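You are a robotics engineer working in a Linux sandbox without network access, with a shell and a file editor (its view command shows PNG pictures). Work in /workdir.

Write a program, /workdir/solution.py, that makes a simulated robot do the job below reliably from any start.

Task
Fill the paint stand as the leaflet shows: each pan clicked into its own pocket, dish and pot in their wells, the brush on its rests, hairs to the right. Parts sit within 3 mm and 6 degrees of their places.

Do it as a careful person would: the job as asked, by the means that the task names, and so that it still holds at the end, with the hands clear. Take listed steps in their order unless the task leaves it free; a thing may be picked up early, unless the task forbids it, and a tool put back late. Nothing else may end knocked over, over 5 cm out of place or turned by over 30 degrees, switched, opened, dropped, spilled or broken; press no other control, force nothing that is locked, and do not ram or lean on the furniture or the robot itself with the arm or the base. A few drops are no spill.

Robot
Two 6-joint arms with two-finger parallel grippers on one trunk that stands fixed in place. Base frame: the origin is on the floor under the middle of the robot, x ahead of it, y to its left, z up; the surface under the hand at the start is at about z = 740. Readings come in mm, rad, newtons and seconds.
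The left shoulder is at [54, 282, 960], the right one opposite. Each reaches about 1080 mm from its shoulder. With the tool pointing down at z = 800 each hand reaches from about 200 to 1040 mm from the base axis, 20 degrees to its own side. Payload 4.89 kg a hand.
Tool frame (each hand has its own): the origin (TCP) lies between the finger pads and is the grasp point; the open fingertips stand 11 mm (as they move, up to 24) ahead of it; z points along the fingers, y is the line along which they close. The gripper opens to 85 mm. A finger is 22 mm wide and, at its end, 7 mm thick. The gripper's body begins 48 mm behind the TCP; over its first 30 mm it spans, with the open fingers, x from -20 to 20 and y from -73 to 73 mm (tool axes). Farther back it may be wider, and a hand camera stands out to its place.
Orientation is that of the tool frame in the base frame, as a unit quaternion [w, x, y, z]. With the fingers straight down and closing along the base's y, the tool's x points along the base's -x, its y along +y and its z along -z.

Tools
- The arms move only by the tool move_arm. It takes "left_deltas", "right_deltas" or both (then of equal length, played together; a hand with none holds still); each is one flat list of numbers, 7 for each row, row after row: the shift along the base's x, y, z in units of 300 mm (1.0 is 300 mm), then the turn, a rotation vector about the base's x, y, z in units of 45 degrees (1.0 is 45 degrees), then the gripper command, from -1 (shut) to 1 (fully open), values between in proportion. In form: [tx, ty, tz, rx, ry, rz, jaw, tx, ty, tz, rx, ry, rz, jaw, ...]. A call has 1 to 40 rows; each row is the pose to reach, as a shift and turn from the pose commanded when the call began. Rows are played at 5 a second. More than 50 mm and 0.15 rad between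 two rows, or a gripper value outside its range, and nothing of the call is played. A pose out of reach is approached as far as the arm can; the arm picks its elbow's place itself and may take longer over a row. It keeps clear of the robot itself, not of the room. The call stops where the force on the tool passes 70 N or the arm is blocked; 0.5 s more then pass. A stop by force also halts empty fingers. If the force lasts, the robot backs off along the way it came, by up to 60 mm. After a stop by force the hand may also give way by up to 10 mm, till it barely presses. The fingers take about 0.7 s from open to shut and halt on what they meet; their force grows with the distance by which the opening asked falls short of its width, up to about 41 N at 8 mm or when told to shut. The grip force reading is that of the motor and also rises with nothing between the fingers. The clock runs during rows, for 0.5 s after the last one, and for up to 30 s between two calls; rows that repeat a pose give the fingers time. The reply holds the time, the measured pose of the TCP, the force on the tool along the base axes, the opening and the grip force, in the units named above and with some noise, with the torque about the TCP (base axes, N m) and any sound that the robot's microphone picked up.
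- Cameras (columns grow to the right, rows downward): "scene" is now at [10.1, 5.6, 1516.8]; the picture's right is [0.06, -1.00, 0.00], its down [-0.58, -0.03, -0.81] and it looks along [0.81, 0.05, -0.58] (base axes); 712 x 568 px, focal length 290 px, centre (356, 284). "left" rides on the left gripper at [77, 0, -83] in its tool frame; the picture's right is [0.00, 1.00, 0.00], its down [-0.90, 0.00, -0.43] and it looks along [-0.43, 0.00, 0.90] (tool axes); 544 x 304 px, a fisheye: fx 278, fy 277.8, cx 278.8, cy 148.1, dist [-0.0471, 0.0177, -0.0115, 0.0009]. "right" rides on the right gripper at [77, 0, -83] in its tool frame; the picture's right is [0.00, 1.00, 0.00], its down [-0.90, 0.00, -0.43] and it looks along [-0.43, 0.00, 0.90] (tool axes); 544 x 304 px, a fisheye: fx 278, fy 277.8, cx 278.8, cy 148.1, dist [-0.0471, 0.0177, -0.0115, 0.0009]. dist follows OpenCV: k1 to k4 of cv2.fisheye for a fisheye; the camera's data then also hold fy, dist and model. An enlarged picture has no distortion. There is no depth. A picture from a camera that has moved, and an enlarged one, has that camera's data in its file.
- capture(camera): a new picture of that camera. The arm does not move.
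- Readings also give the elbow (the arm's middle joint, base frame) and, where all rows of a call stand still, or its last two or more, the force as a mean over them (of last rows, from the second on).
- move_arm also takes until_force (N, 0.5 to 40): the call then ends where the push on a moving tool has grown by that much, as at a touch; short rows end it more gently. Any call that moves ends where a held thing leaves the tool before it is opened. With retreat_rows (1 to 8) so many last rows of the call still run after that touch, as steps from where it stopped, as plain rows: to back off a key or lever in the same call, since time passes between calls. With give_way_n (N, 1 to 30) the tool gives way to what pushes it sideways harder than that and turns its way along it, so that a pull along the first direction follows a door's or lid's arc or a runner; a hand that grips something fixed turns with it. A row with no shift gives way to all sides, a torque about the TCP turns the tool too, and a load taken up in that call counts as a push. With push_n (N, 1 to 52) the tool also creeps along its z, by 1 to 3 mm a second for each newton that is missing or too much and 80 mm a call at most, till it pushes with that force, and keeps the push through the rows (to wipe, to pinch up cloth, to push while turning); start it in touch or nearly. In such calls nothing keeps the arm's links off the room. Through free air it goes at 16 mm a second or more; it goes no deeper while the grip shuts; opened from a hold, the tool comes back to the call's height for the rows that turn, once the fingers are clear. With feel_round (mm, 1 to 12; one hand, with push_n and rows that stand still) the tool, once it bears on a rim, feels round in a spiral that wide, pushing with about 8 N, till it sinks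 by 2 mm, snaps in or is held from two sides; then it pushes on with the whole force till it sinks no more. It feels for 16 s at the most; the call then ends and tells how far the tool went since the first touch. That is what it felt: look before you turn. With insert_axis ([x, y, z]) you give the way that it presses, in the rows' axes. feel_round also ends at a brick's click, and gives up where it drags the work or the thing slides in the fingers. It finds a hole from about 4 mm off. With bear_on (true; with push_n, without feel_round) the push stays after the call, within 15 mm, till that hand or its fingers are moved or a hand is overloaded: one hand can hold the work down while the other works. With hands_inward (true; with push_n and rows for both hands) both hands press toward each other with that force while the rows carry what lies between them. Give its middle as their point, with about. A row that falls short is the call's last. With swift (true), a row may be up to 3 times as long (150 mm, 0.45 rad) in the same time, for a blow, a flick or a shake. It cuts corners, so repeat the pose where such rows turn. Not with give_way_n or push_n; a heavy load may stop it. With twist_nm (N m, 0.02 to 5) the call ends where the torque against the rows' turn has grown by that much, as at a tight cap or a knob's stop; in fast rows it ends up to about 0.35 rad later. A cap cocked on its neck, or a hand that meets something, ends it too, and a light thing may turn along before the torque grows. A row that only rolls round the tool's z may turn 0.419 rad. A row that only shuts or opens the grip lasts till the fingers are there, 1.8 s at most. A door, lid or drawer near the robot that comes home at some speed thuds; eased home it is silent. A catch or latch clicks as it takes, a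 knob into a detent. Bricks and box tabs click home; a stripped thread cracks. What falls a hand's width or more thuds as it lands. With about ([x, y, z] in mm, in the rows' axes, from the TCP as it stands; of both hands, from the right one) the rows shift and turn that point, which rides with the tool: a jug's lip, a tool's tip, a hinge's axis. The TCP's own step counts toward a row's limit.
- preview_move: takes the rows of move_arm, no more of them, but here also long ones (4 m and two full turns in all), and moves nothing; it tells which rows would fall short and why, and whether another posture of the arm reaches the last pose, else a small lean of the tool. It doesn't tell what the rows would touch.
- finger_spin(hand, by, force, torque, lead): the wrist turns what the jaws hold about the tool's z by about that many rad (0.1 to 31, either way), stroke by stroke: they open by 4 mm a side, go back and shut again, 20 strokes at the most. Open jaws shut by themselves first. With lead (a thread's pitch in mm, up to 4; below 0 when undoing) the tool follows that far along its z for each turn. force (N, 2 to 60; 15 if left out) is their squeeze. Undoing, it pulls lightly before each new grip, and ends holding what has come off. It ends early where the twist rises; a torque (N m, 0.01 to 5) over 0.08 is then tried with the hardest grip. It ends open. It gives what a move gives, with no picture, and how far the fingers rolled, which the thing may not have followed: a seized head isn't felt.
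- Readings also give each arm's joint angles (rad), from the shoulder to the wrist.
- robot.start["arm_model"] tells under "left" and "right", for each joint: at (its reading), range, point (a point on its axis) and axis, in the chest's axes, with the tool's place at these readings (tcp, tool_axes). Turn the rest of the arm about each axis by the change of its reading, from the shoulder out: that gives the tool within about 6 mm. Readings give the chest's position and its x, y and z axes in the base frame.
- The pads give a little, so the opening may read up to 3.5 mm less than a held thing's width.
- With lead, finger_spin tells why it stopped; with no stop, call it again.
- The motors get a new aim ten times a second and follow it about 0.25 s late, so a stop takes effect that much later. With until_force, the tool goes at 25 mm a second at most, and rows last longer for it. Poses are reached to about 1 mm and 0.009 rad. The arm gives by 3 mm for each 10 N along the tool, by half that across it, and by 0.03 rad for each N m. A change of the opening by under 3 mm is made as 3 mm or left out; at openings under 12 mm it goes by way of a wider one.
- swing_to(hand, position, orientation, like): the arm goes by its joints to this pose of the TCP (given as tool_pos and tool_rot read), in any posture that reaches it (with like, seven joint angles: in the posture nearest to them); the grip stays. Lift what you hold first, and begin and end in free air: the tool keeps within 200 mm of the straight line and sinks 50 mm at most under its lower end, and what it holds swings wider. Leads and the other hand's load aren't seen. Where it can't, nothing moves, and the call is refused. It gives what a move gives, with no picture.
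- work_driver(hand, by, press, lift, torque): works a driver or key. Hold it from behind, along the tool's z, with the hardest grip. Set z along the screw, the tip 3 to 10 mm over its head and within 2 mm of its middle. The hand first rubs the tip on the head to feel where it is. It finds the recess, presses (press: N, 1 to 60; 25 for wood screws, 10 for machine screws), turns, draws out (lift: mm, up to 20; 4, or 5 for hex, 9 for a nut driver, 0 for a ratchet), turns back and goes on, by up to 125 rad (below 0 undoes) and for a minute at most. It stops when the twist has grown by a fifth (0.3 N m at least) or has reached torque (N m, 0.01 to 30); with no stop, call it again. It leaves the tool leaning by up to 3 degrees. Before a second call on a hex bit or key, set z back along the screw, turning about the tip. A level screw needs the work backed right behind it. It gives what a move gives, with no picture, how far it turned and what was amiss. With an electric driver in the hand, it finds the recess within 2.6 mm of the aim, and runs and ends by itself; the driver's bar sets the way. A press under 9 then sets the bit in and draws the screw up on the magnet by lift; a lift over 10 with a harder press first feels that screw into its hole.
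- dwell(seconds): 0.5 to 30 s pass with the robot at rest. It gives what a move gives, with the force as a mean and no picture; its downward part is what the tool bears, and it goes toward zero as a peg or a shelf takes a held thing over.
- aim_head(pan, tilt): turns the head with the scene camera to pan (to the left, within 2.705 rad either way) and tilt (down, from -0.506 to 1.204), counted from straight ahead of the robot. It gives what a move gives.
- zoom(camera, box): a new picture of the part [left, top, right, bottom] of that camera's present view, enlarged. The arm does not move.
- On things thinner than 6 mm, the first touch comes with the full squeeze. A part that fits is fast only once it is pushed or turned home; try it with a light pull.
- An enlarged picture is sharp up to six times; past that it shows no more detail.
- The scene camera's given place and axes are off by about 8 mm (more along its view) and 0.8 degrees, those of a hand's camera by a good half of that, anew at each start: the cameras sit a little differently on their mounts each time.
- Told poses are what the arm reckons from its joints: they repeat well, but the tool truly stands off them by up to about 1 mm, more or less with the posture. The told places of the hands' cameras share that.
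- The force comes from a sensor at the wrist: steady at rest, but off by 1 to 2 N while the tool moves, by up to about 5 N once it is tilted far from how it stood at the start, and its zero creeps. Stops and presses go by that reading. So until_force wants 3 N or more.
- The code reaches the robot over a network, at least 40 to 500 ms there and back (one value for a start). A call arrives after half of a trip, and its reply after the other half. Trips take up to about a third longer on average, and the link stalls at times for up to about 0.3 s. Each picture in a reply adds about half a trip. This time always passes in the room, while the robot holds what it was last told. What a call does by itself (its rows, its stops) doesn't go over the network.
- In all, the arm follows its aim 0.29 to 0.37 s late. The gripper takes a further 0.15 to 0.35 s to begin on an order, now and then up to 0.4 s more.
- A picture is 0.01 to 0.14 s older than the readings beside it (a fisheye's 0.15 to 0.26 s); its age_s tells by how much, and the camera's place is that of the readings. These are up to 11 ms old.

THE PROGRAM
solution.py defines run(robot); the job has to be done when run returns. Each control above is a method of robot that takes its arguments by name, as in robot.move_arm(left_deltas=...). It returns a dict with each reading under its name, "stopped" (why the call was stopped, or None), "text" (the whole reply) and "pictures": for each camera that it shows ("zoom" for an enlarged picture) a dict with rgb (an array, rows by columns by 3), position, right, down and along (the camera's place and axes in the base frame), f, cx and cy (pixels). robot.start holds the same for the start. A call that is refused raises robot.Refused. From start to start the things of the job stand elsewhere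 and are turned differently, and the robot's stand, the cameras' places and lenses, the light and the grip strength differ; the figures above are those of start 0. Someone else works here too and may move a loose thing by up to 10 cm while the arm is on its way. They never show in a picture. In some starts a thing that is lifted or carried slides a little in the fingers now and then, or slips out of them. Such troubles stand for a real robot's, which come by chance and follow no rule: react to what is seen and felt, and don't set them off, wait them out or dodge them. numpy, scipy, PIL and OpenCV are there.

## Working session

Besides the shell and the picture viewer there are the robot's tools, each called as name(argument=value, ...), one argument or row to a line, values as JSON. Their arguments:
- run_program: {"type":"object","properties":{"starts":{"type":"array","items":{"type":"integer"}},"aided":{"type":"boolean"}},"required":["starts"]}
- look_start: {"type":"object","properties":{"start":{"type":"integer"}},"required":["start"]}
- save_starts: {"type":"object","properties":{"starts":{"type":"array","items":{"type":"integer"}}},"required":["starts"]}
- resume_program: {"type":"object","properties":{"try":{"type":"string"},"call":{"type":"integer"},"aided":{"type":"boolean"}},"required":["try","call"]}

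Start 0 reads:
t: 0.0
left_tool_pos: [591.4, 260.6, 995.7]
left_tool_rot: [0.001, 0.001, 1.0, 0.002]
left_contact_force: [0.0, 0.0, 0.0]
left_moment: [0.0, 0.0, 0.0]
left_grip_width: 85.3
left_grip_force: 0.0
left_joint angles: [0.049, 0.171, 0.0, 1.768, 1.941, 1.574, 0.047]
left_elbow: [132.0, 408.9, 1378.9]
right_tool_pos: [507.4, -239.4, 1048.5]
right_tool_rot: [0.0, 0.001, 1.0, 0.001]
right_contact_force: [0.0, 0.0, 0.0]
right_moment: [0.0, 0.0, 0.0]
right_grip_width: 85.3
right_grip_force: 0.1
right_joint angles: [0.101, -0.04, 0.0, 1.854, 1.813, 1.569, 0.103]
right_elbow: [42.1, -415.0, 1384.9]
chest position: [0.1, -0.3, 959.9]
chest axes: [[1.0, 0.0, 0.0], [0.0, 1.0, 0.0], [0.0, 0.0, 1.0]]
head pan, tilt: [0.059, 0.621]
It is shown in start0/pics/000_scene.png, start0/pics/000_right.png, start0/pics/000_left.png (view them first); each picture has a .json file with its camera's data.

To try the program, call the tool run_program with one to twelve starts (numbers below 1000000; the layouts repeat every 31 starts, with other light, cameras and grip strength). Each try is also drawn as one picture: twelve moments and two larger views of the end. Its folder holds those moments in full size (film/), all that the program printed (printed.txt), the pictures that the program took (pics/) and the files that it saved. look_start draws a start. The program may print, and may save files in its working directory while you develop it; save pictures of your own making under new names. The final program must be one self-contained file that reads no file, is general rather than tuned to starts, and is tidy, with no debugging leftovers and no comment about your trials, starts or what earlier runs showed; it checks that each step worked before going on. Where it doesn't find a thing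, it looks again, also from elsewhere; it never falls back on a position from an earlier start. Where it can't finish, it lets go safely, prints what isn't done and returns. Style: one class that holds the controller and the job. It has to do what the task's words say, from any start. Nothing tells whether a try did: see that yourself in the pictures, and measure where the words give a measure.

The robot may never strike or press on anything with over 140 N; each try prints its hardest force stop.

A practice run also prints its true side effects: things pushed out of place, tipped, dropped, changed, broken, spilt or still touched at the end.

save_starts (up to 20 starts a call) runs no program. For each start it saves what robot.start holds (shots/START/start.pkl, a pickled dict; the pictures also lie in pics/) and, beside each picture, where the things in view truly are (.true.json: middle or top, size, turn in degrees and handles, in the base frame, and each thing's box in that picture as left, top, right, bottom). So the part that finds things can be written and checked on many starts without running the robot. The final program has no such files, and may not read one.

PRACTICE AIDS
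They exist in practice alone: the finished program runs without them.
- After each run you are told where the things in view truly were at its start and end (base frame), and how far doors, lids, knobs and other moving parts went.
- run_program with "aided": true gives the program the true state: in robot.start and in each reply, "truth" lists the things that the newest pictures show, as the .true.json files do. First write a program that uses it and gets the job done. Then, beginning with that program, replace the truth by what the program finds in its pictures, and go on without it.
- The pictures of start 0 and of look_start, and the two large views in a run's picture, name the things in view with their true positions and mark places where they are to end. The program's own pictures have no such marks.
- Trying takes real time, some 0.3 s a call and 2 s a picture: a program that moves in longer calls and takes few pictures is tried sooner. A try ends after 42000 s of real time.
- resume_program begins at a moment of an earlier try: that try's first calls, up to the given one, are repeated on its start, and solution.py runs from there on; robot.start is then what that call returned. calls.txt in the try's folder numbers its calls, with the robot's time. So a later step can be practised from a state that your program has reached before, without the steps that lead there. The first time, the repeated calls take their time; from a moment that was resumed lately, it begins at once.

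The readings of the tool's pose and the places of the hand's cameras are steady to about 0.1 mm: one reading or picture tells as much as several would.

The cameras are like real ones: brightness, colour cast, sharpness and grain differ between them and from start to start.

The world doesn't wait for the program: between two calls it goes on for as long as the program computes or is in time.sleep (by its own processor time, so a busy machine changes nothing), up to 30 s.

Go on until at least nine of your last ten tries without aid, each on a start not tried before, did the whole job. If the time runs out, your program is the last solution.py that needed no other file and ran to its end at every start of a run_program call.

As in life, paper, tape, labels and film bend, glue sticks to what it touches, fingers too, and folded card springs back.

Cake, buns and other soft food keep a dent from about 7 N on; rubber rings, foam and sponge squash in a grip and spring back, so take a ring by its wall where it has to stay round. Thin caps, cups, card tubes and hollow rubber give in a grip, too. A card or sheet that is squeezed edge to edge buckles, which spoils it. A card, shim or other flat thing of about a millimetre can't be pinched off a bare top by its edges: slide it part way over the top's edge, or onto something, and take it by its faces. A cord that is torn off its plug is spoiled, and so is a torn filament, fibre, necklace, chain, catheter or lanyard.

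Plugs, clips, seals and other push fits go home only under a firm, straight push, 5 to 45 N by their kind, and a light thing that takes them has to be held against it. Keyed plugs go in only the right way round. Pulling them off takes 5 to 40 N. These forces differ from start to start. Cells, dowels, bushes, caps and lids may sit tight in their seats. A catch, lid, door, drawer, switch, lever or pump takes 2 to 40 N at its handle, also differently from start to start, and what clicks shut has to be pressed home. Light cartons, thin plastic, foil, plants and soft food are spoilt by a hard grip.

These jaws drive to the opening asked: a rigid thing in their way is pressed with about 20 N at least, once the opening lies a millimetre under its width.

```bash
cd /workdir; ls -laR . | head -50; cat start0/pics/*.json; nproc; free -g; python3 -c "import cv2, scipy, numpy; print(cv2.__version__, scipy.__version__, numpy.__version__)"
```

```text
.:
total 16
drwxr-xr-x  4 agent agent 4096 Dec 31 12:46 .
drwxr-xr-x 22 root  root  4096 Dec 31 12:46 ..
drwxr-xr-x  2 agent agent 4096 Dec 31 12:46 pics
drwxr-xr-x  3 agent agent 4096 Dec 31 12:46 start0

./pics:
total 8
drwxr-xr-x 2 agent agent 4096 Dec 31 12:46 .
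drwxr-xr-x 4 agent agent 4096 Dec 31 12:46 ..

./start0:
total 12
drwxr-xr-x 3 agent agent 4096 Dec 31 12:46 .
drwxr-xr-x 4 agent agent 4096 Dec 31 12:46 ..
drwxr-xr-x 2 agent agent 4096 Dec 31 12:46 pics

./start0/pics:
total 1068
drwxr-xr-x 2 agent agent   4096 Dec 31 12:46 .
drwxr-xr-x 3 agent agent   4096 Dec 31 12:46 ..
-rw-r--r-- 1 agent agent    269 Jan  1  1970 000_left.json
-rw-r--r-- 1 agent agent 267360 Jan  1  1970 000_left.png
-rw-r--r-- 1 agent agent    271 Jan  1  1970 000_right.json
-rw-r--r-- 1 agent agent 204510 Jan  1  1970 000_right.png
-rw-r--r-- 1 agent agent    193 Jan  1  1970 000_scene.json
-rw-r--r-- 1 agent agent 597946 Jan  1  1970 000_scene.png
{"position": [515.4, 261.3, 1078.6], "right": [0.0009, 1.0, 0.004], "down": [0.9022, -0.0025, 0.4313], "along": [0.4313, 0.0033, -0.9022], "f": 278.0, "cx": 278.8, "cy": 148.1, "fy": 277.8, "dist": [-0.0471, 0.0177, -0.0115, 0.0009], "model": "fisheye", "age_s": 0.193}{"position": [430.5, -238.8, 1132.1], "right": [0.0008, 1.0, 0.0017], "down": [0.9028, -0.0015, 0.4301], "along": [0.4301, 0.0012, -0.9028], "f": 278.0, "cx": 278.8, "cy": 148.1, "fy": 277.8, "dist": [-0.0471, 0.0177, -0.0115, 0.0009], "model": "fisheye", "age_s": 0.187}{"position": [10.1, 5.6, 1516.8], "right": [0.0588, -0.9983, 0.0], "down": [-0.5815, -0.0343, -0.8128], "along": [0.8114, 0.0478, -0.5825], "f": 290.0, "cx": 356.0, "cy": 284.0, "age_s": 0.054}2
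               total        used        free      shared  buff/cache   available
Mem:               3           0           3           0           0           3
Swap:              0           0           0
4.12.0 1.16.1 2.3.5
```

View /workdir/start0/pics/000_scene.png

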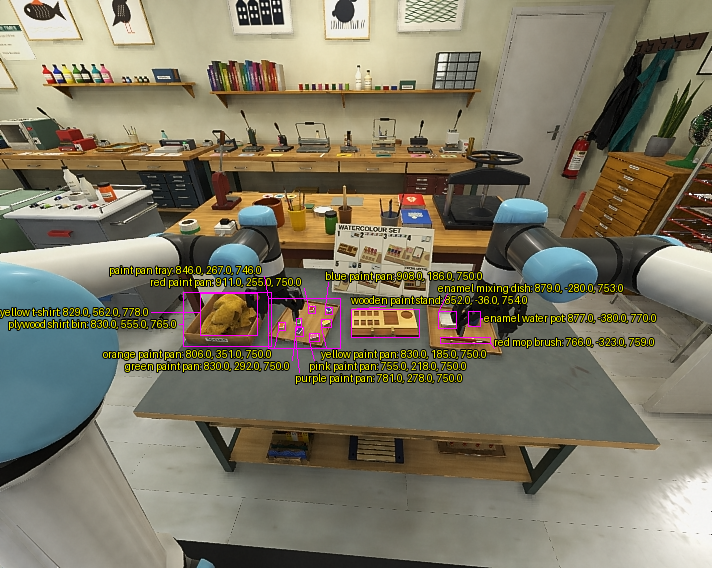

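View /workdir/start0/pics/000_right.png

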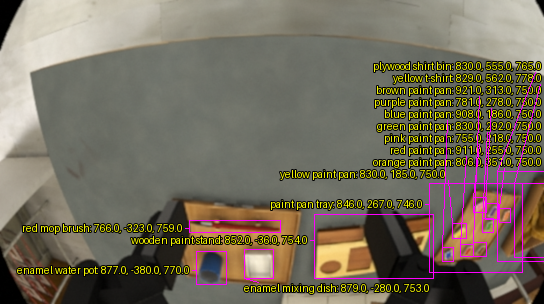

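View /workdir/start0/pics/000_left.png

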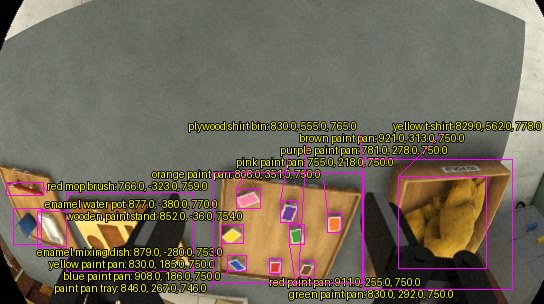

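save_starts(
  starts=[0,1,2,3,4,5,6,7,8,9,10,11,12,13,14,15,16,17,18,19],
)

```text
shots/0: start.pkl, pics/000_scene.true.json, pics/000_right.true.json, pics/000_left.true.json
shots/1: start.pkl, pics/000_scene.true.json, pics/000_right.true.json, pics/000_left.true.json
shots/2: start.pkl, pics/000_scene.true.json, pics/000_right.true.json, pics/000_left.true.json
shots/3: start.pkl, pics/000_scene.true.json, pics/000_right.true.json, pics/000_left.true.json
shots/4: start.pkl, pics/000_scene.true.json, pics/000_right.true.json, pics/000_left.true.json
shots/5: start.pkl, pics/000_scene.true.json, pics/000_right.true.json, pics/000_left.true.json
shots/6: start.pkl, pics/000_scene.true.json, pics/000_right.true.json, pics/000_left.true.json
shots/7: start.pkl, pics/000_scene.true.json, pics/000_right.true.json, pics/000_left.true.json
shots/8: start.pkl, pics/000_scene.true.json, pics/000_right.true.json, pics/000_left.true.json
shots/9: start.pkl, pics/000_scene.true.json, pics/000_right.true.json, pics/000_left.true.json
shots/10: start.pkl, pics/000_scene.true.json, pics/000_right.true.json, pics/000_left.true.json
shots/11: start.pkl, pics/000_scene.true.json, pics/000_right.true.json, pics/000_left.true.json
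shots/12: start.pkl, pics/000_scene.true.json, pics/000_right.true.json, pics/000_left.true.json
shots/13: start.pkl, pics/000_scene.true.json, pics/000_right.true.json, pics/000_left.true.json
shots/14: start.pkl, pics/000_scene.true.json, pics/000_right.true.json, pics/000_left.true.json
shots/15: start.pkl, pics/000_scene.true.json, pics/000_right.true.json, pics/000_left.true.json
shots/16: start.pkl, pics/000_scene.true.json, pics/000_right.true.json, pics/000_left.true.json
shots/17: start.pkl, pics/000_scene.true.json, pics/000_right.true.json, pics/000_left.true.json
shots/18: start.pkl, pics/000_scene.true.json, pics/000_right.true.json, pics/000_left.true.json
shots/19: start.pkl, pics/000_scene.true.json, pics/000_right.true.json, pics/000_left.true.json
```

```bash
cd /workdir; ls shots shots/0 shots/0/pics; cat shots/0/pics/000_scene.true.json; echo; python3 -c "
import pickle
d=pickle.load(open('shots/0/start.pkl','rb'))
for k,v in d.items():
    if k=='pictures':
        for c,p in v.items(): print(c,{a:(b if a!='rgb' else b.shape) for a,b in p.items()})
    else: print(k,repr(v))
"
```

```text
shots:
0
1
10
11
12
13
14
15
16
17
18
19
2
3
4
5
6
7
8
9

shots/0:
pics
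start.pkl

shots/0/pics:
000_left.json
000_left.png
000_left.true.json
000_right.json
000_right.png
000_right.true.json
000_scene.json
000_scene.png
000_scene.true.json
{"time_s": 0.0, "things": [{"name": "wooden paint stand", "centre": [852.0, -36.0, 754.0], "size": [250.0, 144.0, 29.0], "yaw": -86.0, "tilt": 0, "foot_top_z": [740.0, 769.0], "box": [351, 309, 419, 337]}, {"name": "enamel mixing dish", "centre": [879.0, -280.0, 753.0], "size": [54.0, 80.0, 18.0], "yaw": -90.0, "tilt": 0, "foot_top_z": [744.0, 762.0], "box": [438, 311, 456, 328]}, {"name": "enamel water pot", "centre": [877.0, -380.0, 770.0], "size": [46.0, 46.0, 52.0], "yaw": -94.0, "tilt": 0, "foot_top_z": [744.0, 796.0], "box": [468, 311, 480, 326]}, {"name": "red mop brush", "centre": [766.0, -323.0, 759.0], "size": [173.0, 10.0, 10.0], "yaw": -94.0, "tilt": 0, "foot_top_z": [754.0, 764.0], "box": [440, 337, 490, 343]}, {"name": "yellow paint pan", "centre": [830.0, 185.0, 750.0], "size": [19.0, 30.0, 13.0], "yaw": -135.0, "tilt": 0, "foot_top_z": [744.0, 757.0], "box": [321, 319, 331, 327]}, {"name": "orange paint pan", "centre": [806.0, 351.0, 750.0], "size": [19.0, 30.0, 13.0], "yaw": 96.0, "tilt": 0, "foot_top_z": [744.0, 757.0], "box": [278, 322, 285, 330]}, {"name": "red paint pan", "centre": [911.0, 255.0, 750.0], "size": [19.0, 30.0, 13.0], "yaw": -97.0, "tilt": 0, "foot_top_z": [744.0, 757.0], "box": [308, 306, 315, 313]}, {"name": "pink paint pan", "centre": [755.0, 218.0, 750.0], "size": [19.0, 30.0, 13.0], "yaw": 23.0, "tilt": 0, "foot_top_z": [744.0, 757.0], "box": [309, 333, 319, 341]}, {"name": "green paint pan", "centre": [830.0, 292.0, 750.0], "size": [19.0, 30.0, 13.0], "yaw": 100.0, "tilt": 0, "foot_top_z": [744.0, 757.0], "box": [296, 318, 301, 326]}, {"name": "blue paint pan", "centre":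 [908.0, 186.0, 750.0], "size": [19.0, 30.0, 13.0], "yaw": 120.0, "tilt": 0, "foot_top_z": [744.0, 757.0], "box": [325, 307, 332, 314]}, {"name": "purple paint pan", "centre": [781.0, 278.0, 750.0], "size": [19.0, 30.0, 13.0], "yaw": -106.0, "tilt": 0, "foot_top_z": [744.0, 757.0], "box": [295, 327, 303, 336]}, {"name": "brown paint pan", "centre": [921.0, 313.0, 750.0], "size": [19.0, 30.0, 13.0], "yaw": -105.0, "tilt": 0, "foot_top_z": [744.0, 757.0]}, {"name": "paint pan tray", "centre": [846.0, 267.0, 746.0], "size": [210.0, 230.0, 13.0], "yaw": -100.0, "tilt": 0, "foot_top_z": [740.0, 753.0], "box": [268, 298, 340, 348]}, {"name": "yellow t-shirt", "centre": [829.0, 562.0, 778.0], "corners": [[787.0, 656.0, 752.0], [725.0, 575.0, 757.0], [855.0, 453.0, 752.0], [941.0, 575.0, 746.0]], "top_z": 866.0, "own_corners": [[772.0, 566.0, 745.0], [810.0, 560.0, 745.0], [854.0, 466.0, 745.0], [782.0, 641.0, 745.0]], "lies_open": 0.2, "neck": [924.0, 555.0, 745.0], "box": [200, 293, 257, 335]}, {"name": "plywood shirt bin", "centre": [830.0, 555.0, 765.0], "size": [236.0, 250.0, 50.0], "yaw": -90.0, "tilt": 0, "foot_top_z": [740.0, 790.0], "box": [183, 292, 271, 346]}]}
stopped None
text 't: 0.0\nleft_tool_pos: [591.4, 260.6, 995.7]\nleft_tool_rot: [0.001, 0.001, 1.0, 0.002]\nleft_contact_force: [0.0, 0.0, 0.0]\nleft_moment: [0.0, 0.0, 0.0]\nleft_grip_width: 85.3\nleft_grip_force: 0.0\nleft_joint angles: [0.049, 0.171, 0.0, 1.768, 1.941, 1.574, 0.047]\nleft_elbow: [132.0, 408.9, 1378.9]\nright_tool_pos: [507.4, -239.4, 1048.5]\nright_tool_rot: [0.0, 0.001, 1.0, 0.001]\nright_contact_force: [0.0, 0.0, 0.0]\nright_moment: [0.0, 0.0, 0.0]\nright_grip_width: 85.3\nright_grip_force: 0.1\nright_joint angles: [0.101, -0.04, 0.0, 1.854, 1.813, 1.569, 0.103]\nright_elbow: [42.1, -415.0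, 1384.9]\nchest position: [0.1, -0.3, 959.9]\nchest axes: [[1.0, 0.0, 0.0], [0.0, 1.0, 0.0], [0.0, 0.0, 1.0]]\nhead pan, tilt: [0.059, 0.621]'
t 0.0
left_tool_pos [591.4, 260.6, 995.7]
left_tool_rot [0.001, 0.001, 1.0, 0.002]
left_contact_force [0.0, 0.0, 0.0]
left_moment [0.0, 0.0, 0.0]
left_grip_width 85.3
left_grip_force 0.0
left_joint angles [0.049, 0.171, 0.0, 1.768, 1.941, 1.574, 0.047]
left_elbow [132.0, 408.9, 1378.9]
right_tool_pos [507.4, -239.4, 1048.5]
right_tool_rot [0.0, 0.001, 1.0, 0.001]
right_contact_force [0.0, 0.0, 0.0]
right_moment [0.0, 0.0, 0.0]
right_grip_width 85.3
right_grip_force 0.1
right_joint angles [0.101, -0.04, 0.0, 1.854, 1.813, 1.569, 0.103]
right_elbow [42.1, -415.0, 1384.9]
chest position [0.1, -0.3, 959.9]
chest axes [[1.0, 0.0, 0.0], [0.0, 1.0, 0.0], [0.0, 0.0, 1.0]]
head pan, tilt [0.059, 0.621]
scene {'position': array([  10.1,    5.6, 1516.8]), 'right': array([ 0.0588, -0.9983,  0.    ]), 'down': array([-0.5815, -0.0343, -0.8128]), 'along': array([ 0.8114,  0.0478, -0.5825]), 'f': 290.0, 'cx': 356.0, 'cy': 284.0, 'age_s': 0.054, 'rgb': (568, 712, 3)}
right {'position': array([ 430.5, -238.8, 1132.1]), 'right': array([8.0e-04, 1.0e+00, 1.7e-03]), 'down': array([ 0.9028, -0.0015,  0.4301]), 'along': array([ 0.4301,  0.0012, -0.9028]), 'f': 278.0, 'cx': 278.8, 'cy': 148.1, 'fy': 277.8, 'dist': array([-0.0471,  0.0177, -0.0115,  0.0009]), 'model': 'fisheye', 'age_s': 0.187, 'rgb': (304, 544, 3)}
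left {'position': array([ 515.4,  261.3, 1078.6]), 'right': array([9.e-04, 1.e+00, 4.e-03]), 'down': array([ 0.9022, -0.0025,  0.4313]), 'along': array([ 0.4313,  0.0033, -0.9022]), 'f': 278.0, 'cx': 278.8, 'cy': 148.1, 'fy': 277.8, 'dist': array([-0.0471,  0.0177, -0.0115,  0.0009]), 'model': 'fisheye', 'age_s': 0.193, 'rgb': (304, 544, 3)}
arm_model {'left': {'at': [0.04887, 0.17157, 0.0, 1.76767, 1.94098, 1.57464, 0.0473], 'range': [[-2.96706, 2.96706], [-1.65806, 1.95477], [0.0, 0.0], [0.03491, 2.86234], [-1.15192, 4.76475], [-2.96706, 2.96706], [-3.05433, 3.05433]], 'point': [[60.0, 420.0, 0.0], [53.3, 282.2, 0.0], [53.3, 282.2, 0.0], [132.1, 409.5, 418.8], [497.4, 391.6, 277.6], [491.2, 264.8, 277.6], [591.3, 260.3, 177.8]], 'axis': [[0.0, 0.0, -1.0], [0.0488, 0.9988, 0.0], [0.0, 0.0, 0.0], [0.0488, 0.9988, 0.0], [-0.0488, -0.9988, 0.0], [0.9988, -0.0488, 0.0017], [-0.0019, -0.0037, 1.0]], 'slides': [False, False, False, False, False, False, False], 'tcp': [591.5, 260.8, 35.7], 'tool_axes': [[-1.0, 0.0016, -0.0019], [0.0016, 1.0, 0.0037], [0.0019, 0.0037, -1.0]]}, 'right': {'at': [0.10158, -0.04084, 0.0, 1.85389, 1.81392, 1.56957, 0.10315], 'range': [[-2.96706, 2.96706], [-1.65806, 1.95477], [0.0, 0.0], [0.03491, 2.86234], [-1.15192, 4.76475], [-2.96706, 2.96706], [-3.05433, 3.05433]], 'point': [[60.0, -420.0, 0.0], [46.0, -282.7, 0.0], [46.0, -282.7, 0.0], [42.0, -414.8, 424.6], [420.6, -376.2, 330.6], [407.7, -249.9, 330.6], [507.3, -239.6, 230.7]], 'axis': [[0.0, 0.0, 1.0], [-0.1014, 0.9948, 0.0], [0.0, 0.0, 0.0], [-0.1014, 0.9948, 0.0], [0.1014, -0.9948, 0.0], [-0.9948, -0.1014, -0.0008], [0.0007, 0.0013, -1.0]], 'slides': [False, False, False, False, False, False, False], 'tcp': [507.4, -239.4, 88.6], 'tool_axes': [[-1.0, 0.0016, -0.0007], [0.0016, 1.0, 0.0013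], [0.0007, 0.0013, -1.0]]}}
```

save_starts(
  starts=[20,21,22,23,24,25,26,27,28,29,30],
)

```text
shots/20: start.pkl, pics/000_scene.true.json, pics/000_right.true.json, pics/000_left.true.json
shots/21: start.pkl, pics/000_scene.true.json, pics/000_right.true.json, pics/000_left.true.json
shots/22: start.pkl, pics/000_scene.true.json, pics/000_right.true.json, pics/000_left.true.json
shots/23: start.pkl, pics/000_scene.true.json, pics/000_right.true.json, pics/000_left.true.json
shots/24: start.pkl, pics/000_scene.true.json, pics/000_right.true.json, pics/000_left.true.json
shots/25: start.pkl, pics/000_scene.true.json, pics/000_right.true.json, pics/000_left.true.json
shots/26: start.pkl, pics/000_scene.true.json, pics/000_right.true.json, pics/000_left.true.json
shots/27: start.pkl, pics/000_scene.true.json, pics/000_right.true.json, pics/000_left.true.json
shots/28: start.pkl, pics/000_scene.true.json, pics/000_right.true.json, pics/000_left.true.json
shots/29: start.pkl, pics/000_scene.true.json, pics/000_right.true.json, pics/000_left.true.json
shots/30: start.pkl, pics/000_scene.true.json, pics/000_right.true.json, pics/000_left.true.json
```

```bash
cd /workdir; mkdir -p dev; cat > dev/summ.py <<'E'
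import pickle,json,glob
for s in range(31):
    d=pickle.load(open(f'shots/{s}/start.pkl','rb'))
    th={}
    for f in glob.glob(f'shots/{s}/pics/*.true.json'):
        for t in json.load(open(f))['things']: th[t['name']]=t
    print('==',s,'L',[round(x) for x in d['left_tool_pos']],'R',[round(x) for x in d['right_tool_pos']],d['chest position'],d['head pan, tilt'])
    pans=[n.split()[0] for n in th if n.endswith('paint pan')]
    o=[]
    for n,t in th.items():
        if n.endswith('paint pan'): continue
        if any(k in n for k in('stand','dish','pot','brush','tray')):
            o.append(f"{n}{[int(x) for x in t['centre']]}{[int(x) for x in t.get('size',[])]}y{t.get('yaw'):.0f}".replace(' ',''))
        else: o.append(n)
    print('  ',len(pans),{tuple(th[p+' paint pan']['size']) for p in pans},'; '.join(o))
E
python3 dev/summ.py
```

```text
== 0 L [591, 261, 996] R [507, -239, 1048] [0.1, -0.3, 959.9] [0.059, 0.621]
   8 {(19.0, 30.0, 13.0)} woodenpaintstand[852,-36,754][250,144,29]y-86; enamelmixingdish[879,-280,753][54,80,18]y-90; enamelwaterpot[877,-380,770][46,46,52]y-94; redmopbrush[766,-323,759][173,10,10]y-94; paintpantray[846,267,746][210,230,13]y-100; yellow t-shirt; plywood shirt bin
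== 1 L [526, 195, 1077] R [559, -229, 1055] [-0.1, -0.0, 960.1] [0.028, 0.752]
   8 {(19.0, 30.0, 13.0)} woodenpaintstand[853,-3,754][250,144,29]y-13; enamelmixingdish[877,-270,753][54,80,18]y-97; enamelwaterpot[863,-369,770][46,46,52]y-101; redmopbrush[759,-301,759][173,10,10]y-101; waterpottray[833,-313,750][240,230,21]y-101
== 2 L [684, 316, 1037] R [535, -167, 1066] [0.1, 0.1, 960.0] [-0.082, 0.658]
   8 {(19.0, 30.0, 13.0)} woodenpaintstand[862,96,754][250,144,29]y-178; enamelmixingdish[924,-191,753][54,80,18]y-90; enamelwaterpot[922,-291,770][46,46,52]y-94; redmopbrush[810,-235,759][173,10,10]y-94; paintpantray[890,332,746][210,230,13]y-80
== 3 L [522, 204, 1065] R [640, -345, 1002] [0.1, -0.0, 960.0] [-0.01, 0.538]
   8 {(19.0, 30.0, 13.0)} woodenpaintstand[853,-44,754][250,144,29]y-87; enamelmixingdish[858,-291,753][54,80,18]y-82; enamelwaterpot[869,-390,770][46,46,52]y-86; redmopbrush[751,-349,759][173,10,10]y-86; waterpottray[826,-343,750][240,230,21]y-86
== 4 L [644, 286, 1064] R [589, -236, 1064] [0.0, 0.2, 960.0] [-0.096, 0.747]
   8 {(19.0, 30.0, 13.0)} woodenpaintstand[883,23,754][250,144,29]y4; enamelmixingdish[886,-260,753][54,80,18]y-93; enamelwaterpot[878,-360,770][46,46,52]y-97; redmopbrush[770,-297,759][173,10,10]y-97; paintpantray[853,242,746][210,230,13]y-91; waterpottray[844,-305,750][240,230,21]y-97; yellow t-shirt
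== 5 L [584, 242, 1029] R [665, -245, 1025] [0.1, 0.1, 960.0] [0.059, 0.576]
   8 {(19.0, 30.0, 13.0)} woodenpaintstand[934,-28,754][250,144,29]y176; enamelmixingdish[906,-240,753][54,80,18]y-73; enamelwaterpot[933,-337,770][46,46,52]y-77; redmopbrush[810,-314,759][173,10,10]y-77; waterpottray[883,-296,750][240,230,21]y-77; paintpantray[895,315,746][210,230,13]y-94
== 6 L [650, 255, 993] R [618, -188, 1020] [0.1, 0.1, 960.0] [-0.086, 0.752]
   8 {(19.0, 30.0, 13.0)} woodenpaintstand[821,-14,754][250,144,29]y165; enamelmixingdish[885,-299,753][54,80,18]y-101; enamelwaterpot[863,-396,770][46,46,52]y-105; redmopbrush[765,-319,759][173,10,10]y-105; paintpantray[842,241,746][210,230,13]y-89; waterpottray[838,-338,750][240,230,21]y-105; yellow t-shirt; plywood shirt bin
== 7 L [393, 600, 994] R [562, -312, 1089] [0.1, -0.0, 960.0] [-0.164, 0.599]
   8 {(19.0, 30.0, 13.0)} woodenpaintstand[856,-81,754][250,144,29]y142; enamelmixingdish[925,-332,753][54,80,18]y-91; enamelwaterpot[920,-432,770][46,46,52]y-95; redmopbrush[810,-373,759][173,10,10]y-95
== 8 L [653, 355, 1062] R [672, -251, 1002] [-0.0, -0.0, 960.0] [0.103, 0.726]
   8 {(19.0, 30.0, 13.0)} woodenpaintstand[921,87,754][250,144,29]y-178; enamelmixingdish[909,-174,753][54,80,18]y-83; enamelwaterpot[919,-273,770][46,46,52]y-87; redmopbrush[802,-231,759][173,10,10]y-87; waterpottray[877,-226,750][240,230,21]y-87; paintpantray[895,340,746][210,230,13]y-90
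== 9 L [613, 191, 1063] R [515, -221, 1008] [-0.1, 0.0, 960.0] [-0.136, 0.785]
   8 {(19.0, 30.0, 13.0)} woodenpaintstand[867,-73,754][250,144,29]y-178; enamelmixingdish[862,-313,753][54,80,18]y-91; enamelwaterpot[858,-413,770][46,46,52]y-95; redmopbrush[748,-354,759][173,10,10]y-95; paintpantray[853,225,746][210,230,13]y-100; waterpottray[822,-360,750][240,230,21]y-95
== 10 L [665, 366, 1052] R [537, -162, 991] [-0.1, -0.0, 960.2] [-0.129, 0.677]
   8 {(19.0, 30.0, 13.0)} woodenpaintstand[808,36,754][250,144,29]y20; enamelmixingdish[863,-209,753][54,80,18]y-75; enamelwaterpot[888,-306,770][46,46,52]y-79; redmopbrush[766,-281,759][173,10,10]y-79; paintpantray[845,307,746][210,230,13]y-99; yellow t-shirt; waterpottray[839,-265,750][240,230,21]y-79; plywood shirt bin
== 11 L [522, 204, 1028] R [563, -274, 1076] [0.1, -0.2, 959.9] [-0.138, 0.749]
   8 {(19.0, 30.0, 13.0)} woodenpaintstand[811,-80,754][250,144,29]y-118; enamelmixingdish[859,-339,753][54,80,18]y-84; enamelwaterpot[867,-439,770][46,46,52]y-88; redmopbrush[750,-394,759][173,10,10]y-88; paintpantray[852,187,746][210,230,13]y-90; waterpottray[825,-390,750][240,230,21]y-88
== 12 L [654, 373, 1084] R [591, -226, 1016] [0.0, -0.1, 960.0] [0.101, 0.672]
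   8 {(19.0, 30.0, 13.0)} woodenpaintstand[818,12,754][250,144,29]y-85; enamelmixingdish[873,-248,753][54,80,18]y-85; enamelwaterpot[880,-348,770][46,46,52]y-89; redmopbrush[764,-301,759][173,10,10]y-89; waterpottray[839,-298,750][240,230,21]y-89; paintpantray[835,286,746][210,230,13]y-91; yellow t-shirt; plywood shirt bin
== 13 L [631, 291, 981] R [658, -283, 1025] [0.1, -0.0, 960.1] [-0.204, 0.634]
   8 {(19.0, 30.0, 13.0)} woodenpaintstand[919,-108,754][250,144,29]y177; enamelmixingdish[923,-325,753][54,80,18]y-98; enamelwaterpot[908,-424,770][46,46,52]y-102; redmopbrush[805,-354,759][173,10,10]y-102; paintpantray[885,227,746][210,230,13]y-97; waterpottray[879,-367,750][240,230,21]y-102; yellow t-shirt; plywood shirt bin
== 14 L [523, 202, 1034] R [564, -208, 982] [-0.0, 0.0, 960.0] [0.045, 0.684]
   8 {(19.0, 30.0, 13.0)} woodenpaintstand[838,-17,754][250,144,29]y-87; enamelmixingdish[873,-268,753][54,80,18]y-85; enamelwaterpot[879,-368,770][46,46,52]y-89; redmopbrush[763,-321,759][173,10,10]y-89; waterpottray[838,-319,750][240,230,21]y-89; paintpantray[845,240,746][210,230,13]y-90
== 15 L [609, 376, 1073] R [535, -167, 1083] [-0.1, 0.1, 960.1] [0.052, 0.754]
   8 {(19.0, 30.0, 13.0)} woodenpaintstand[885,88,754][250,144,29]y-6; enamelmixingdish[862,-188,753][54,80,18]y-75; enamelwaterpot[886,-285,770][46,46,52]y-79; redmopbrush[764,-260,759][173,10,10]y-79; paintpantray[858,325,746][210,230,13]y-102
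== 16 L [622, 222, 1035] R [527, -192, 992] [-0.0, -0.0, 960.1] [-0.145, 0.588]
   8 {(19.0, 30.0, 13.0)} woodenpaintstand[840,-28,754][250,144,29]y-88; enamelmixingdish[872,-298,753][54,80,18]y-85; enamelwaterpot[879,-398,770][46,46,52]y-89; redmopbrush[764,-352,759][173,10,10]y-89; paintpantray[842,237,746][210,230,13]y-92; waterpottray[838,-349,750][240,230,21]y-89
== 17 L [582, 244, 1046] R [667, -371, 1003] [0.1, 0.2, 959.8] [-0.077, 0.752]
   8 {(19.0, 30.0, 13.0)} woodenpaintstand[806,-113,754][250,144,29]y-167; enamelmixingdish[884,-357,753][54,80,18]y-94; enamelwaterpot[875,-457,770][46,46,52]y-98; redmopbrush[768,-393,759][173,10,10]y-98; waterpottray[843,-402,750][240,230,21]y-98; paintpantray[850,179,746][210,230,13]y-88
== 18 L [658, 311, 999] R [637, -169, 1014] [0.0, -0.1, 960.0] [0.026, 0.768]
   8 {(19.0, 30.0, 13.0)} woodenpaintstand[799,37,754][250,144,29]y28; enamelmixingdish[873,-268,753][54,80,18]y-92; enamelwaterpot[867,-368,770][46,46,52]y-96; redmopbrush[758,-307,759][173,10,10]y-96; paintpantray[845,290,746][210,230,13]y-90; waterpottray[832,-314,750][240,230,21]y-96; yellow t-shirt; plywood shirt bin
== 19 L [632, 301, 1006] R [676, -208, 999] [-0.0, -0.1, 960.1] [0.096, 0.525]
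   8 {(19.0, 30.0, 13.0)} woodenpaintstand[855,48,754][250,144,29]y-179; enamelmixingdish[860,-182,753][54,80,18]y-82; enamelwaterpot[872,-282,770][46,46,52]y-86; redmopbrush[754,-241,759][173,10,10]y-86; waterpottray[829,-235,750][240,230,21]y-86; paintpantray[869,350,746][210,230,13]y-93
== 20 L [576, 194, 982] R [581, -292, 1031] [-0.1, 0.1, 960.0] [-0.079, 0.691]
   8 {(19.0, 30.0, 13.0)} woodenpaintstand[832,-37,754][250,144,29]y16; enamelmixingdish[888,-268,753][54,80,18]y-96; enamelwaterpot[876,-367,770][46,46,52]y-100; redmopbrush[771,-300,759][173,10,10]y-100; paintpantray[839,228,746][210,230,13]y-90; waterpottray[845,-311,750][240,230,21]y-100
== 21 L [676, 400, 1036] R [542, -143, 986] [-0.0, -0.0, 960.1] [0.049, 0.667]
   8 {(19.0, 30.0, 13.0)} woodenpaintstand[797,4,754][250,144,29]y180; enamelmixingdish[859,-204,753][54,80,18]y-90; enamelwaterpot[858,-304,770][46,46,52]y-94; redmopbrush[746,-248,759][173,10,10]y-94; paintpantray[845,290,746][210,230,13]y-90; yellow t-shirt; plywood shirt bin; waterpottray[821,-252,750][240,230,21]y-94
== 22 L [639, 318, 1036] R [549, -113, 1034] [-0.1, -0.1, 960.0] [0.017, 0.721]
   8 {(19.0, 30.0, 13.0)} woodenpaintstand[897,60,754][250,144,29]y168; enamelmixingdish[924,-207,753][54,80,18]y-90; enamelwaterpot[922,-307,770][46,46,52]y-94; redmopbrush[810,-250,759][173,10,10]y-94; paintpantray[895,340,746][210,230,13]y-90
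== 23 L [695, 359, 1035] R [562, -223, 997] [0.0, 0.0, 960.0] [-0.086, 0.756]
   8 {(19.0, 30.0, 13.0)} woodenpaintstand[824,-37,754][250,144,29]y75; enamelmixingdish[865,-305,753][54,80,18]y-94; enamelwaterpot[856,-404,770][46,46,52]y-98; redmopbrush[749,-341,759][173,10,10]y-98; paintpantray[840,263,746][210,230,13]y-100; yellow t-shirt; plywood shirt bin; waterpottray[824,-349,750][240,230,21]y-98
== 24 L [563, 292, 1003] R [544, -136, 1058] [-0.1, 0.0, 960.0] [0.166, 0.737]
   8 {(19.0, 30.0, 13.0)} woodenpaintstand[861,26,754][250,144,29]y-145; enamelmixingdish[872,-218,753][54,80,18]y-76; enamelwaterpot[894,-315,770][46,46,52]y-80; redmopbrush[773,-287,759][173,10,10]y-80; paintpantray[844,325,746][210,230,13]y-98
== 25 L [568, 236, 1026] R [572, -183, 1056] [-0.1, 0.1, 960.1] [-0.056, 0.679]
   8 {(19.0, 30.0, 13.0)} woodenpaintstand[843,-25,754][250,144,29]y-90; enamelmixingdish[891,-322,753][54,80,18]y-101; enamelwaterpot[869,-420,770][46,46,52]y-105; redmopbrush[771,-343,759][173,10,10]y-105; paintpantray[845,240,746][210,230,13]y-90
== 26 L [650, 355, 1046] R [526, -194, 1032] [-0.2, 0.0, 959.9] [0.003, 0.738]
   8 {(19.0, 30.0, 13.0)} woodenpaintstand[867,58,754][250,144,29]y-13; enamelmixingdish[866,-245,753][54,80,18]y-76; enamelwaterpot[888,-342,770][46,46,52]y-80; redmopbrush[766,-314,759][173,10,10]y-80; paintpantray[835,290,746][210,230,13]y-87; yellow t-shirt; plywood shirt bin; waterpottray[840,-300,750][240,230,21]y-80
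== 27 L [549, 251, 1015] R [589, -315, 1012] [-0.0, -0.0, 960.0] [-0.175, 0.716]
   8 {(19.0, 30.0, 13.0)} woodenpaintstand[900,-25,754][250,144,29]y-67; enamelmixingdish[885,-290,753][54,80,18]y-92; enamelwaterpot[880,-390,770][46,46,52]y-96; redmopbrush[770,-331,759][173,10,10]y-96; waterpottray[845,-337,750][240,230,21]y-96; paintpantray[842,240,746][210,230,13]y-89
== 28 L [582, 247, 1006] R [650, -151, 1029] [0.2, -0.1, 959.9] [-0.023, 0.641]
   8 {(19.0, 30.0, 13.0)} woodenpaintstand[836,27,754][250,144,29]y139; enamelmixingdish[870,-219,753][54,80,18]y-96; enamelwaterpot[858,-318,770][46,46,52]y-100; redmopbrush[753,-251,759][173,10,10]y-100; waterpottray[827,-262,750][240,230,21]y-100; paintpantray[845,290,746][210,230,13]y-90
== 29 L [561, 329, 986] R [552, -99, 982] [0.2, 0.1, 960.1] [0.07, 0.742]
   8 {(19.0, 30.0, 13.0)} woodenpaintstand[873,82,754][250,144,29]y-12; enamelmixingdish[882,-164,753][54,80,18]y-105; enamelwaterpot[855,-260,770][46,46,52]y-109; redmopbrush[762,-177,759][173,10,10]y-109; paintpantray[846,323,746][210,230,13]y-92; waterpottray[833,-200,750][240,230,21]y-109
== 30 L [644, 385, 1026] R [544, -136, 1002] [-0.1, 0.0, 960.0] [0.012, 0.721]
   8 {(19.0, 30.0, 13.0)} woodenpaintstand[878,57,754][250,144,29]y36; enamelmixingdish[860,-212,753][54,80,18]y-87; enamelwaterpot[863,-312,770][46,46,52]y-91; redmopbrush[749,-260,759][173,10,10]y-91; paintpantray[839,328,746][210,230,13]y-89; waterpottray[824,-261,750][240,230,21]y-91; yellow t-shirt; plywood shirt bin
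```

```bash
cd /workdir; python3 -c "
import cv2,numpy as np
ims=[cv2.resize(cv2.imread(f'shots/{s}/pics/000_scene.png')[190:400,170:550],None,fx=2,fy=2,interpolation=cv2.INTER_CUBIC) for s in range(6)]
cv2.imwrite('dev/a.png',np.vstack([np.hstack(ims[i:i+2]) for i in (0,2,4)]))
"
```

```text
(no output)
```

View /workdir/dev/a.png

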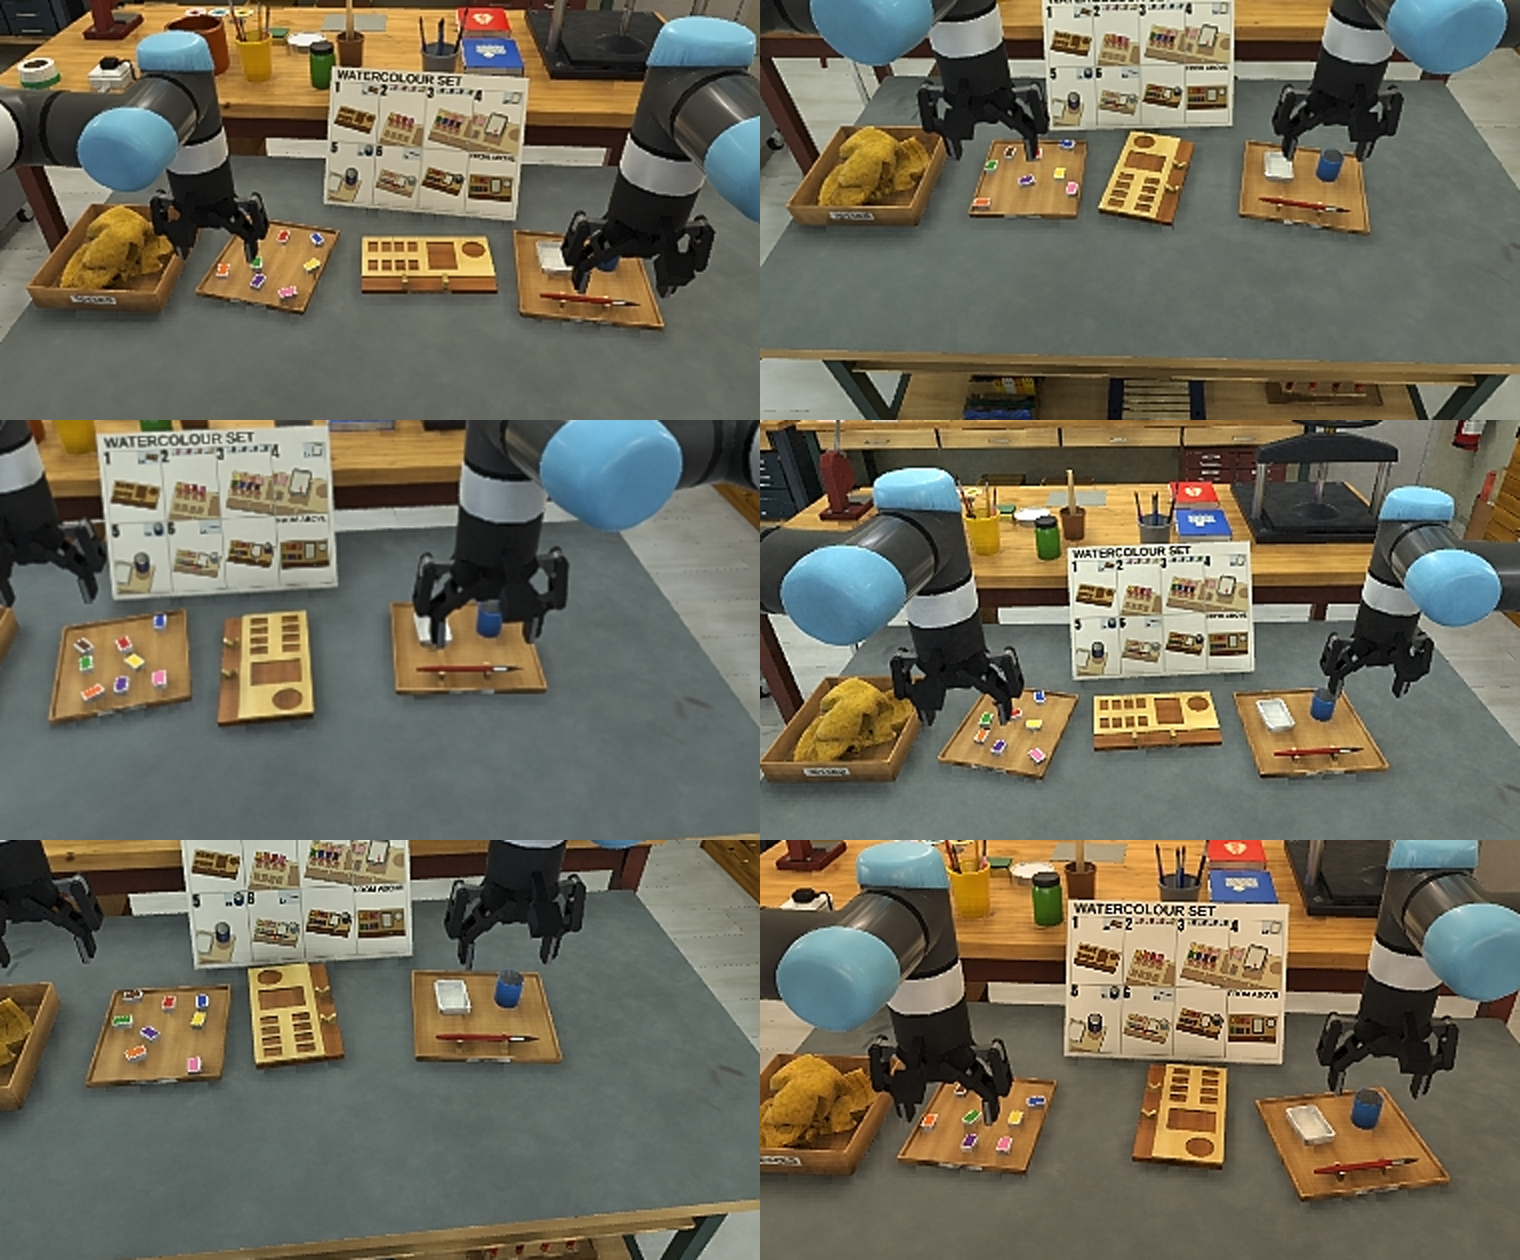

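```bash
cd /workdir; cat > solution.py <<'E'
import numpy as np, pickle
def proj(p,X):
    d=np.asarray(X,float)-p['position']
    return np.array([p['cx']+p['f']*d@p['right']/(d@p['along']),p['cy']+p['f']*d@p['down']/(d@p['along'])])
def run(robot):
    s=robot.start
    print(s.get('truth'))
    print([m for m in dir(robot) if not m.startswith('_')])
    for box in ([330,220,440,305],[380,255,440,305],[330,220,390,270],[380,220,440,270],[330,255,390,305],[345,295,425,350],[420,295,510,360],[262,295,345,352]):
        r=robot.zoom(camera='scene',box=box)
        print(r['text'],{k:(v if k!='rgb' else v.shape) for k,v in r['pictures']['zoom'].items()})
E
```

```text
(no output)
```

run_program(
  starts=[0],
  aided=true,
)

```text
start 0: the program ran to its end; ended at 1 s after 8 calls; force stops 0; side effects: none; picture: runs/003_start0/film.png
truly, at the start (base frame, mm): wooden paint stand middle [852.0, -36.0, 754.0], turned -86.0 degrees; enamel mixing dish middle [879.0, -280.0, 753.0], turned -90.0 degrees; enamel water pot middle [877.0, -380.0, 770.0], turned -94.0 degrees; red mop brush middle [766.0, -323.0, 759.0], turned -94.0 degrees; yellow paint pan middle [830.0, 185.0, 750.0], turned -135.0 degrees; orange paint pan middle [806.0, 351.0, 750.0], turned 96.0 degrees; red paint pan middle [911.0, 255.0, 750.0], turned -97.0 degrees; pink paint pan middle [755.0, 218.0, 750.0], turned 23.0 degrees; green paint pan middle [830.0, 292.0, 750.0], turned 100.0 degrees; blue paint pan middle [908.0, 186.0, 750.0], turned 120.0 degrees; purple paint pan middle [781.0, 278.0, 750.0], turned -106.0 degrees; brown paint pan middle [921.0, 313.0, 750.0], turned -105.0 degrees; paint pan tray middle [846.0, 267.0, 746.0], turned -100.0 degrees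; yellow t-shirt middle [829.0, 562.0, 778.0], its own corners (two of the hem, then the upper outer ends) [[772.0, 566.0, 745.0], [810.0, 560.0, 745.0], [854.0, 466.0, 745.0], [782.0, 641.0, 745.0]], the middle of its top edge [924.0, 555.0, 745.0], 20% lying open; plywood shirt bin middle [830.0, 555.0, 765.0], turned -90.0 degrees
truly, at the end (base frame, mm): wooden paint stand middle [852.0, -36.0, 754.0], turned -86.0 degrees; enamel mixing dish middle [879.0, -280.0, 753.0], turned -90.0 degrees; enamel water pot middle [877.0, -380.0, 770.0], turned -94.0 degrees; red mop brush middle [766.0, -323.0, 759.0], turned -94.0 degrees; yellow paint pan middle [830.0, 185.0, 750.0], turned -135.0 degrees; orange paint pan middle [806.0, 351.0, 750.0], turned 96.0 degrees; red paint pan middle [911.0, 255.0, 750.0], turned -97.0 degrees; pink paint pan middle [755.0, 218.0, 750.0], turned 23.0 degrees; green paint pan middle [830.0, 292.0, 750.0], turned 100.0 degrees; blue paint pan middle [908.0, 186.0, 750.0], turned 120.0 degrees; purple paint pan middle [781.0, 278.0, 750.0], turned -106.0 degrees; brown paint pan middle [921.0, 313.0, 750.0], turned -105.0 degrees; paint pan tray middle [846.0, 267.0, 746.0], turned -100.0 degrees; yellow t-shirt middle [829.0, 562.0, 778.0], its own corners (two of the hem, then the upper outer ends) [[772.0, 566.0, 745.0], [810.0, 560.0, 745.0], [854.0, 466.0, 745.0], [782.0, 641.0, 745.0]], the middle of its top edge [924.0, 555.0, 745.0], 20% lying open; plywood shirt bin middle [830.0, 555.0, 765.0], turned -90.0 degrees
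-90.0, 'tilt': 0, 'foot_top_z': [740.0, 790.0]}]
['Refused', 'start']
6.47 times; it has an f, cx and cy of its own {'position': array([  10.1,    5.6, 1516.8]), 'right': array([ 0.0588, -0.9983,  0.    ]), 'down': array([-0.5815, -0.0343, -0.8128]), 'along': array([ 0.8114,  0.0478, -0.5825]), 'f': 1877.2, 'cx': 168.3, 'cy': 423.2, 'age_s': 0.047, 'rgb': (568, 712, 3)}
11.36 times; it has an f, cx and cy of its own {'position': array([  10.1,    5.6, 1516.8]), 'right': array([ 0.0588, -0.9983,  0.    ]), 'down': array([-0.5815, -0.0343, -0.8128]), 'along': array([ 0.8114,  0.0478, -0.5825]), 'f': 3294.6, 'cx': -257.4, 'cy': 329.4, 'age_s': 0.047, 'rgb': (568, 712, 3)}
11.36 times; it has an f, cx and cy of its own {'position': array([  10.1,    5.6, 1516.8]), 'right': array([ 0.0588, -0.9983,  0.    ]), 'down': array([-0.5815, -0.0343, -0.8128]), 'along': array([ 0.8114,  0.0478, -0.5825]), 'f': 3294.6, 'cx': 310.6, 'cy': 727.0, 'age_s': 0.037, 'rgb': (568, 712, 3)}
11.36 times; it has an f, cx and cy of its own {'position': array([  10.1,    5.6, 1516.8]), 'right': array([ 0.0588, -0.9983,  0.    ]), 'down': array([-0.5815, -0.0343, -0.8128]), 'along': array([ 0.8114,  0.0478, -0.5825]), 'f': 3294.6, 'cx': -257.4, 'cy': 727.0, 'age_s': 0.051, 'rgb': (568, 712, 3)}
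11.36 times; it has an f, cx and cy of its own {'position': array([  10.1,    5.6, 1516.8]), 'right': array([ 0.0588, -0.9983,  0.    ]), 'down': array([-0.5815, -0.0343, -0.8128]), 'along': array([ 0.8114,  0.0478, -0.5825]), 'f': 3294.6, 'cx': 310.6, 'cy': 329.4, 'age_s': 0.041, 'rgb': (568, 712, 3)}
8.90 times; it has an f, cx and cy of its own {'position': array([  10.1,    5.6, 1516.8]), 'right': array([ 0.0588, -0.9983,  0.    ]), 'down': array([-0.5815, -0.0343, -0.8128]), 'along': array([ 0.8114,  0.0478, -0.5825]), 'f': 2581.2, 'cx': 97.9, 'cy': -58.7, 'age_s': 0.021, 'rgb': (568, 712, 3)}
7.91 times; it has an f, cx and cy of its own {'position': array([  10.1,    5.6, 1516.8]), 'right': array([ 0.0588, -0.9983,  0.    ]), 'down': array([-0.5815, -0.0343, -0.8128]), 'along': array([ 0.8114,  0.0478, -0.5825]), 'f': 2294.4, 'cx': -506.3, 'cy': -60.1, 'age_s': 0.044, 'rgb': (568, 712, 3)}
8.58 times; it has an f, cx and cy of its own {'position': array([  10.1,    5.6, 1516.8]), 'right': array([ 0.0588, -0.9983,  0.    ]), 'down': array([-0.5815, -0.0343, -0.8128]), 'along': array([ 0.8114,  0.0478, -0.5825]), 'f': 2487.9, 'cx': 806.4, 'cy': -54.8, 'age_s': 0.024, 'rgb': (568, 712, 3)}
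```

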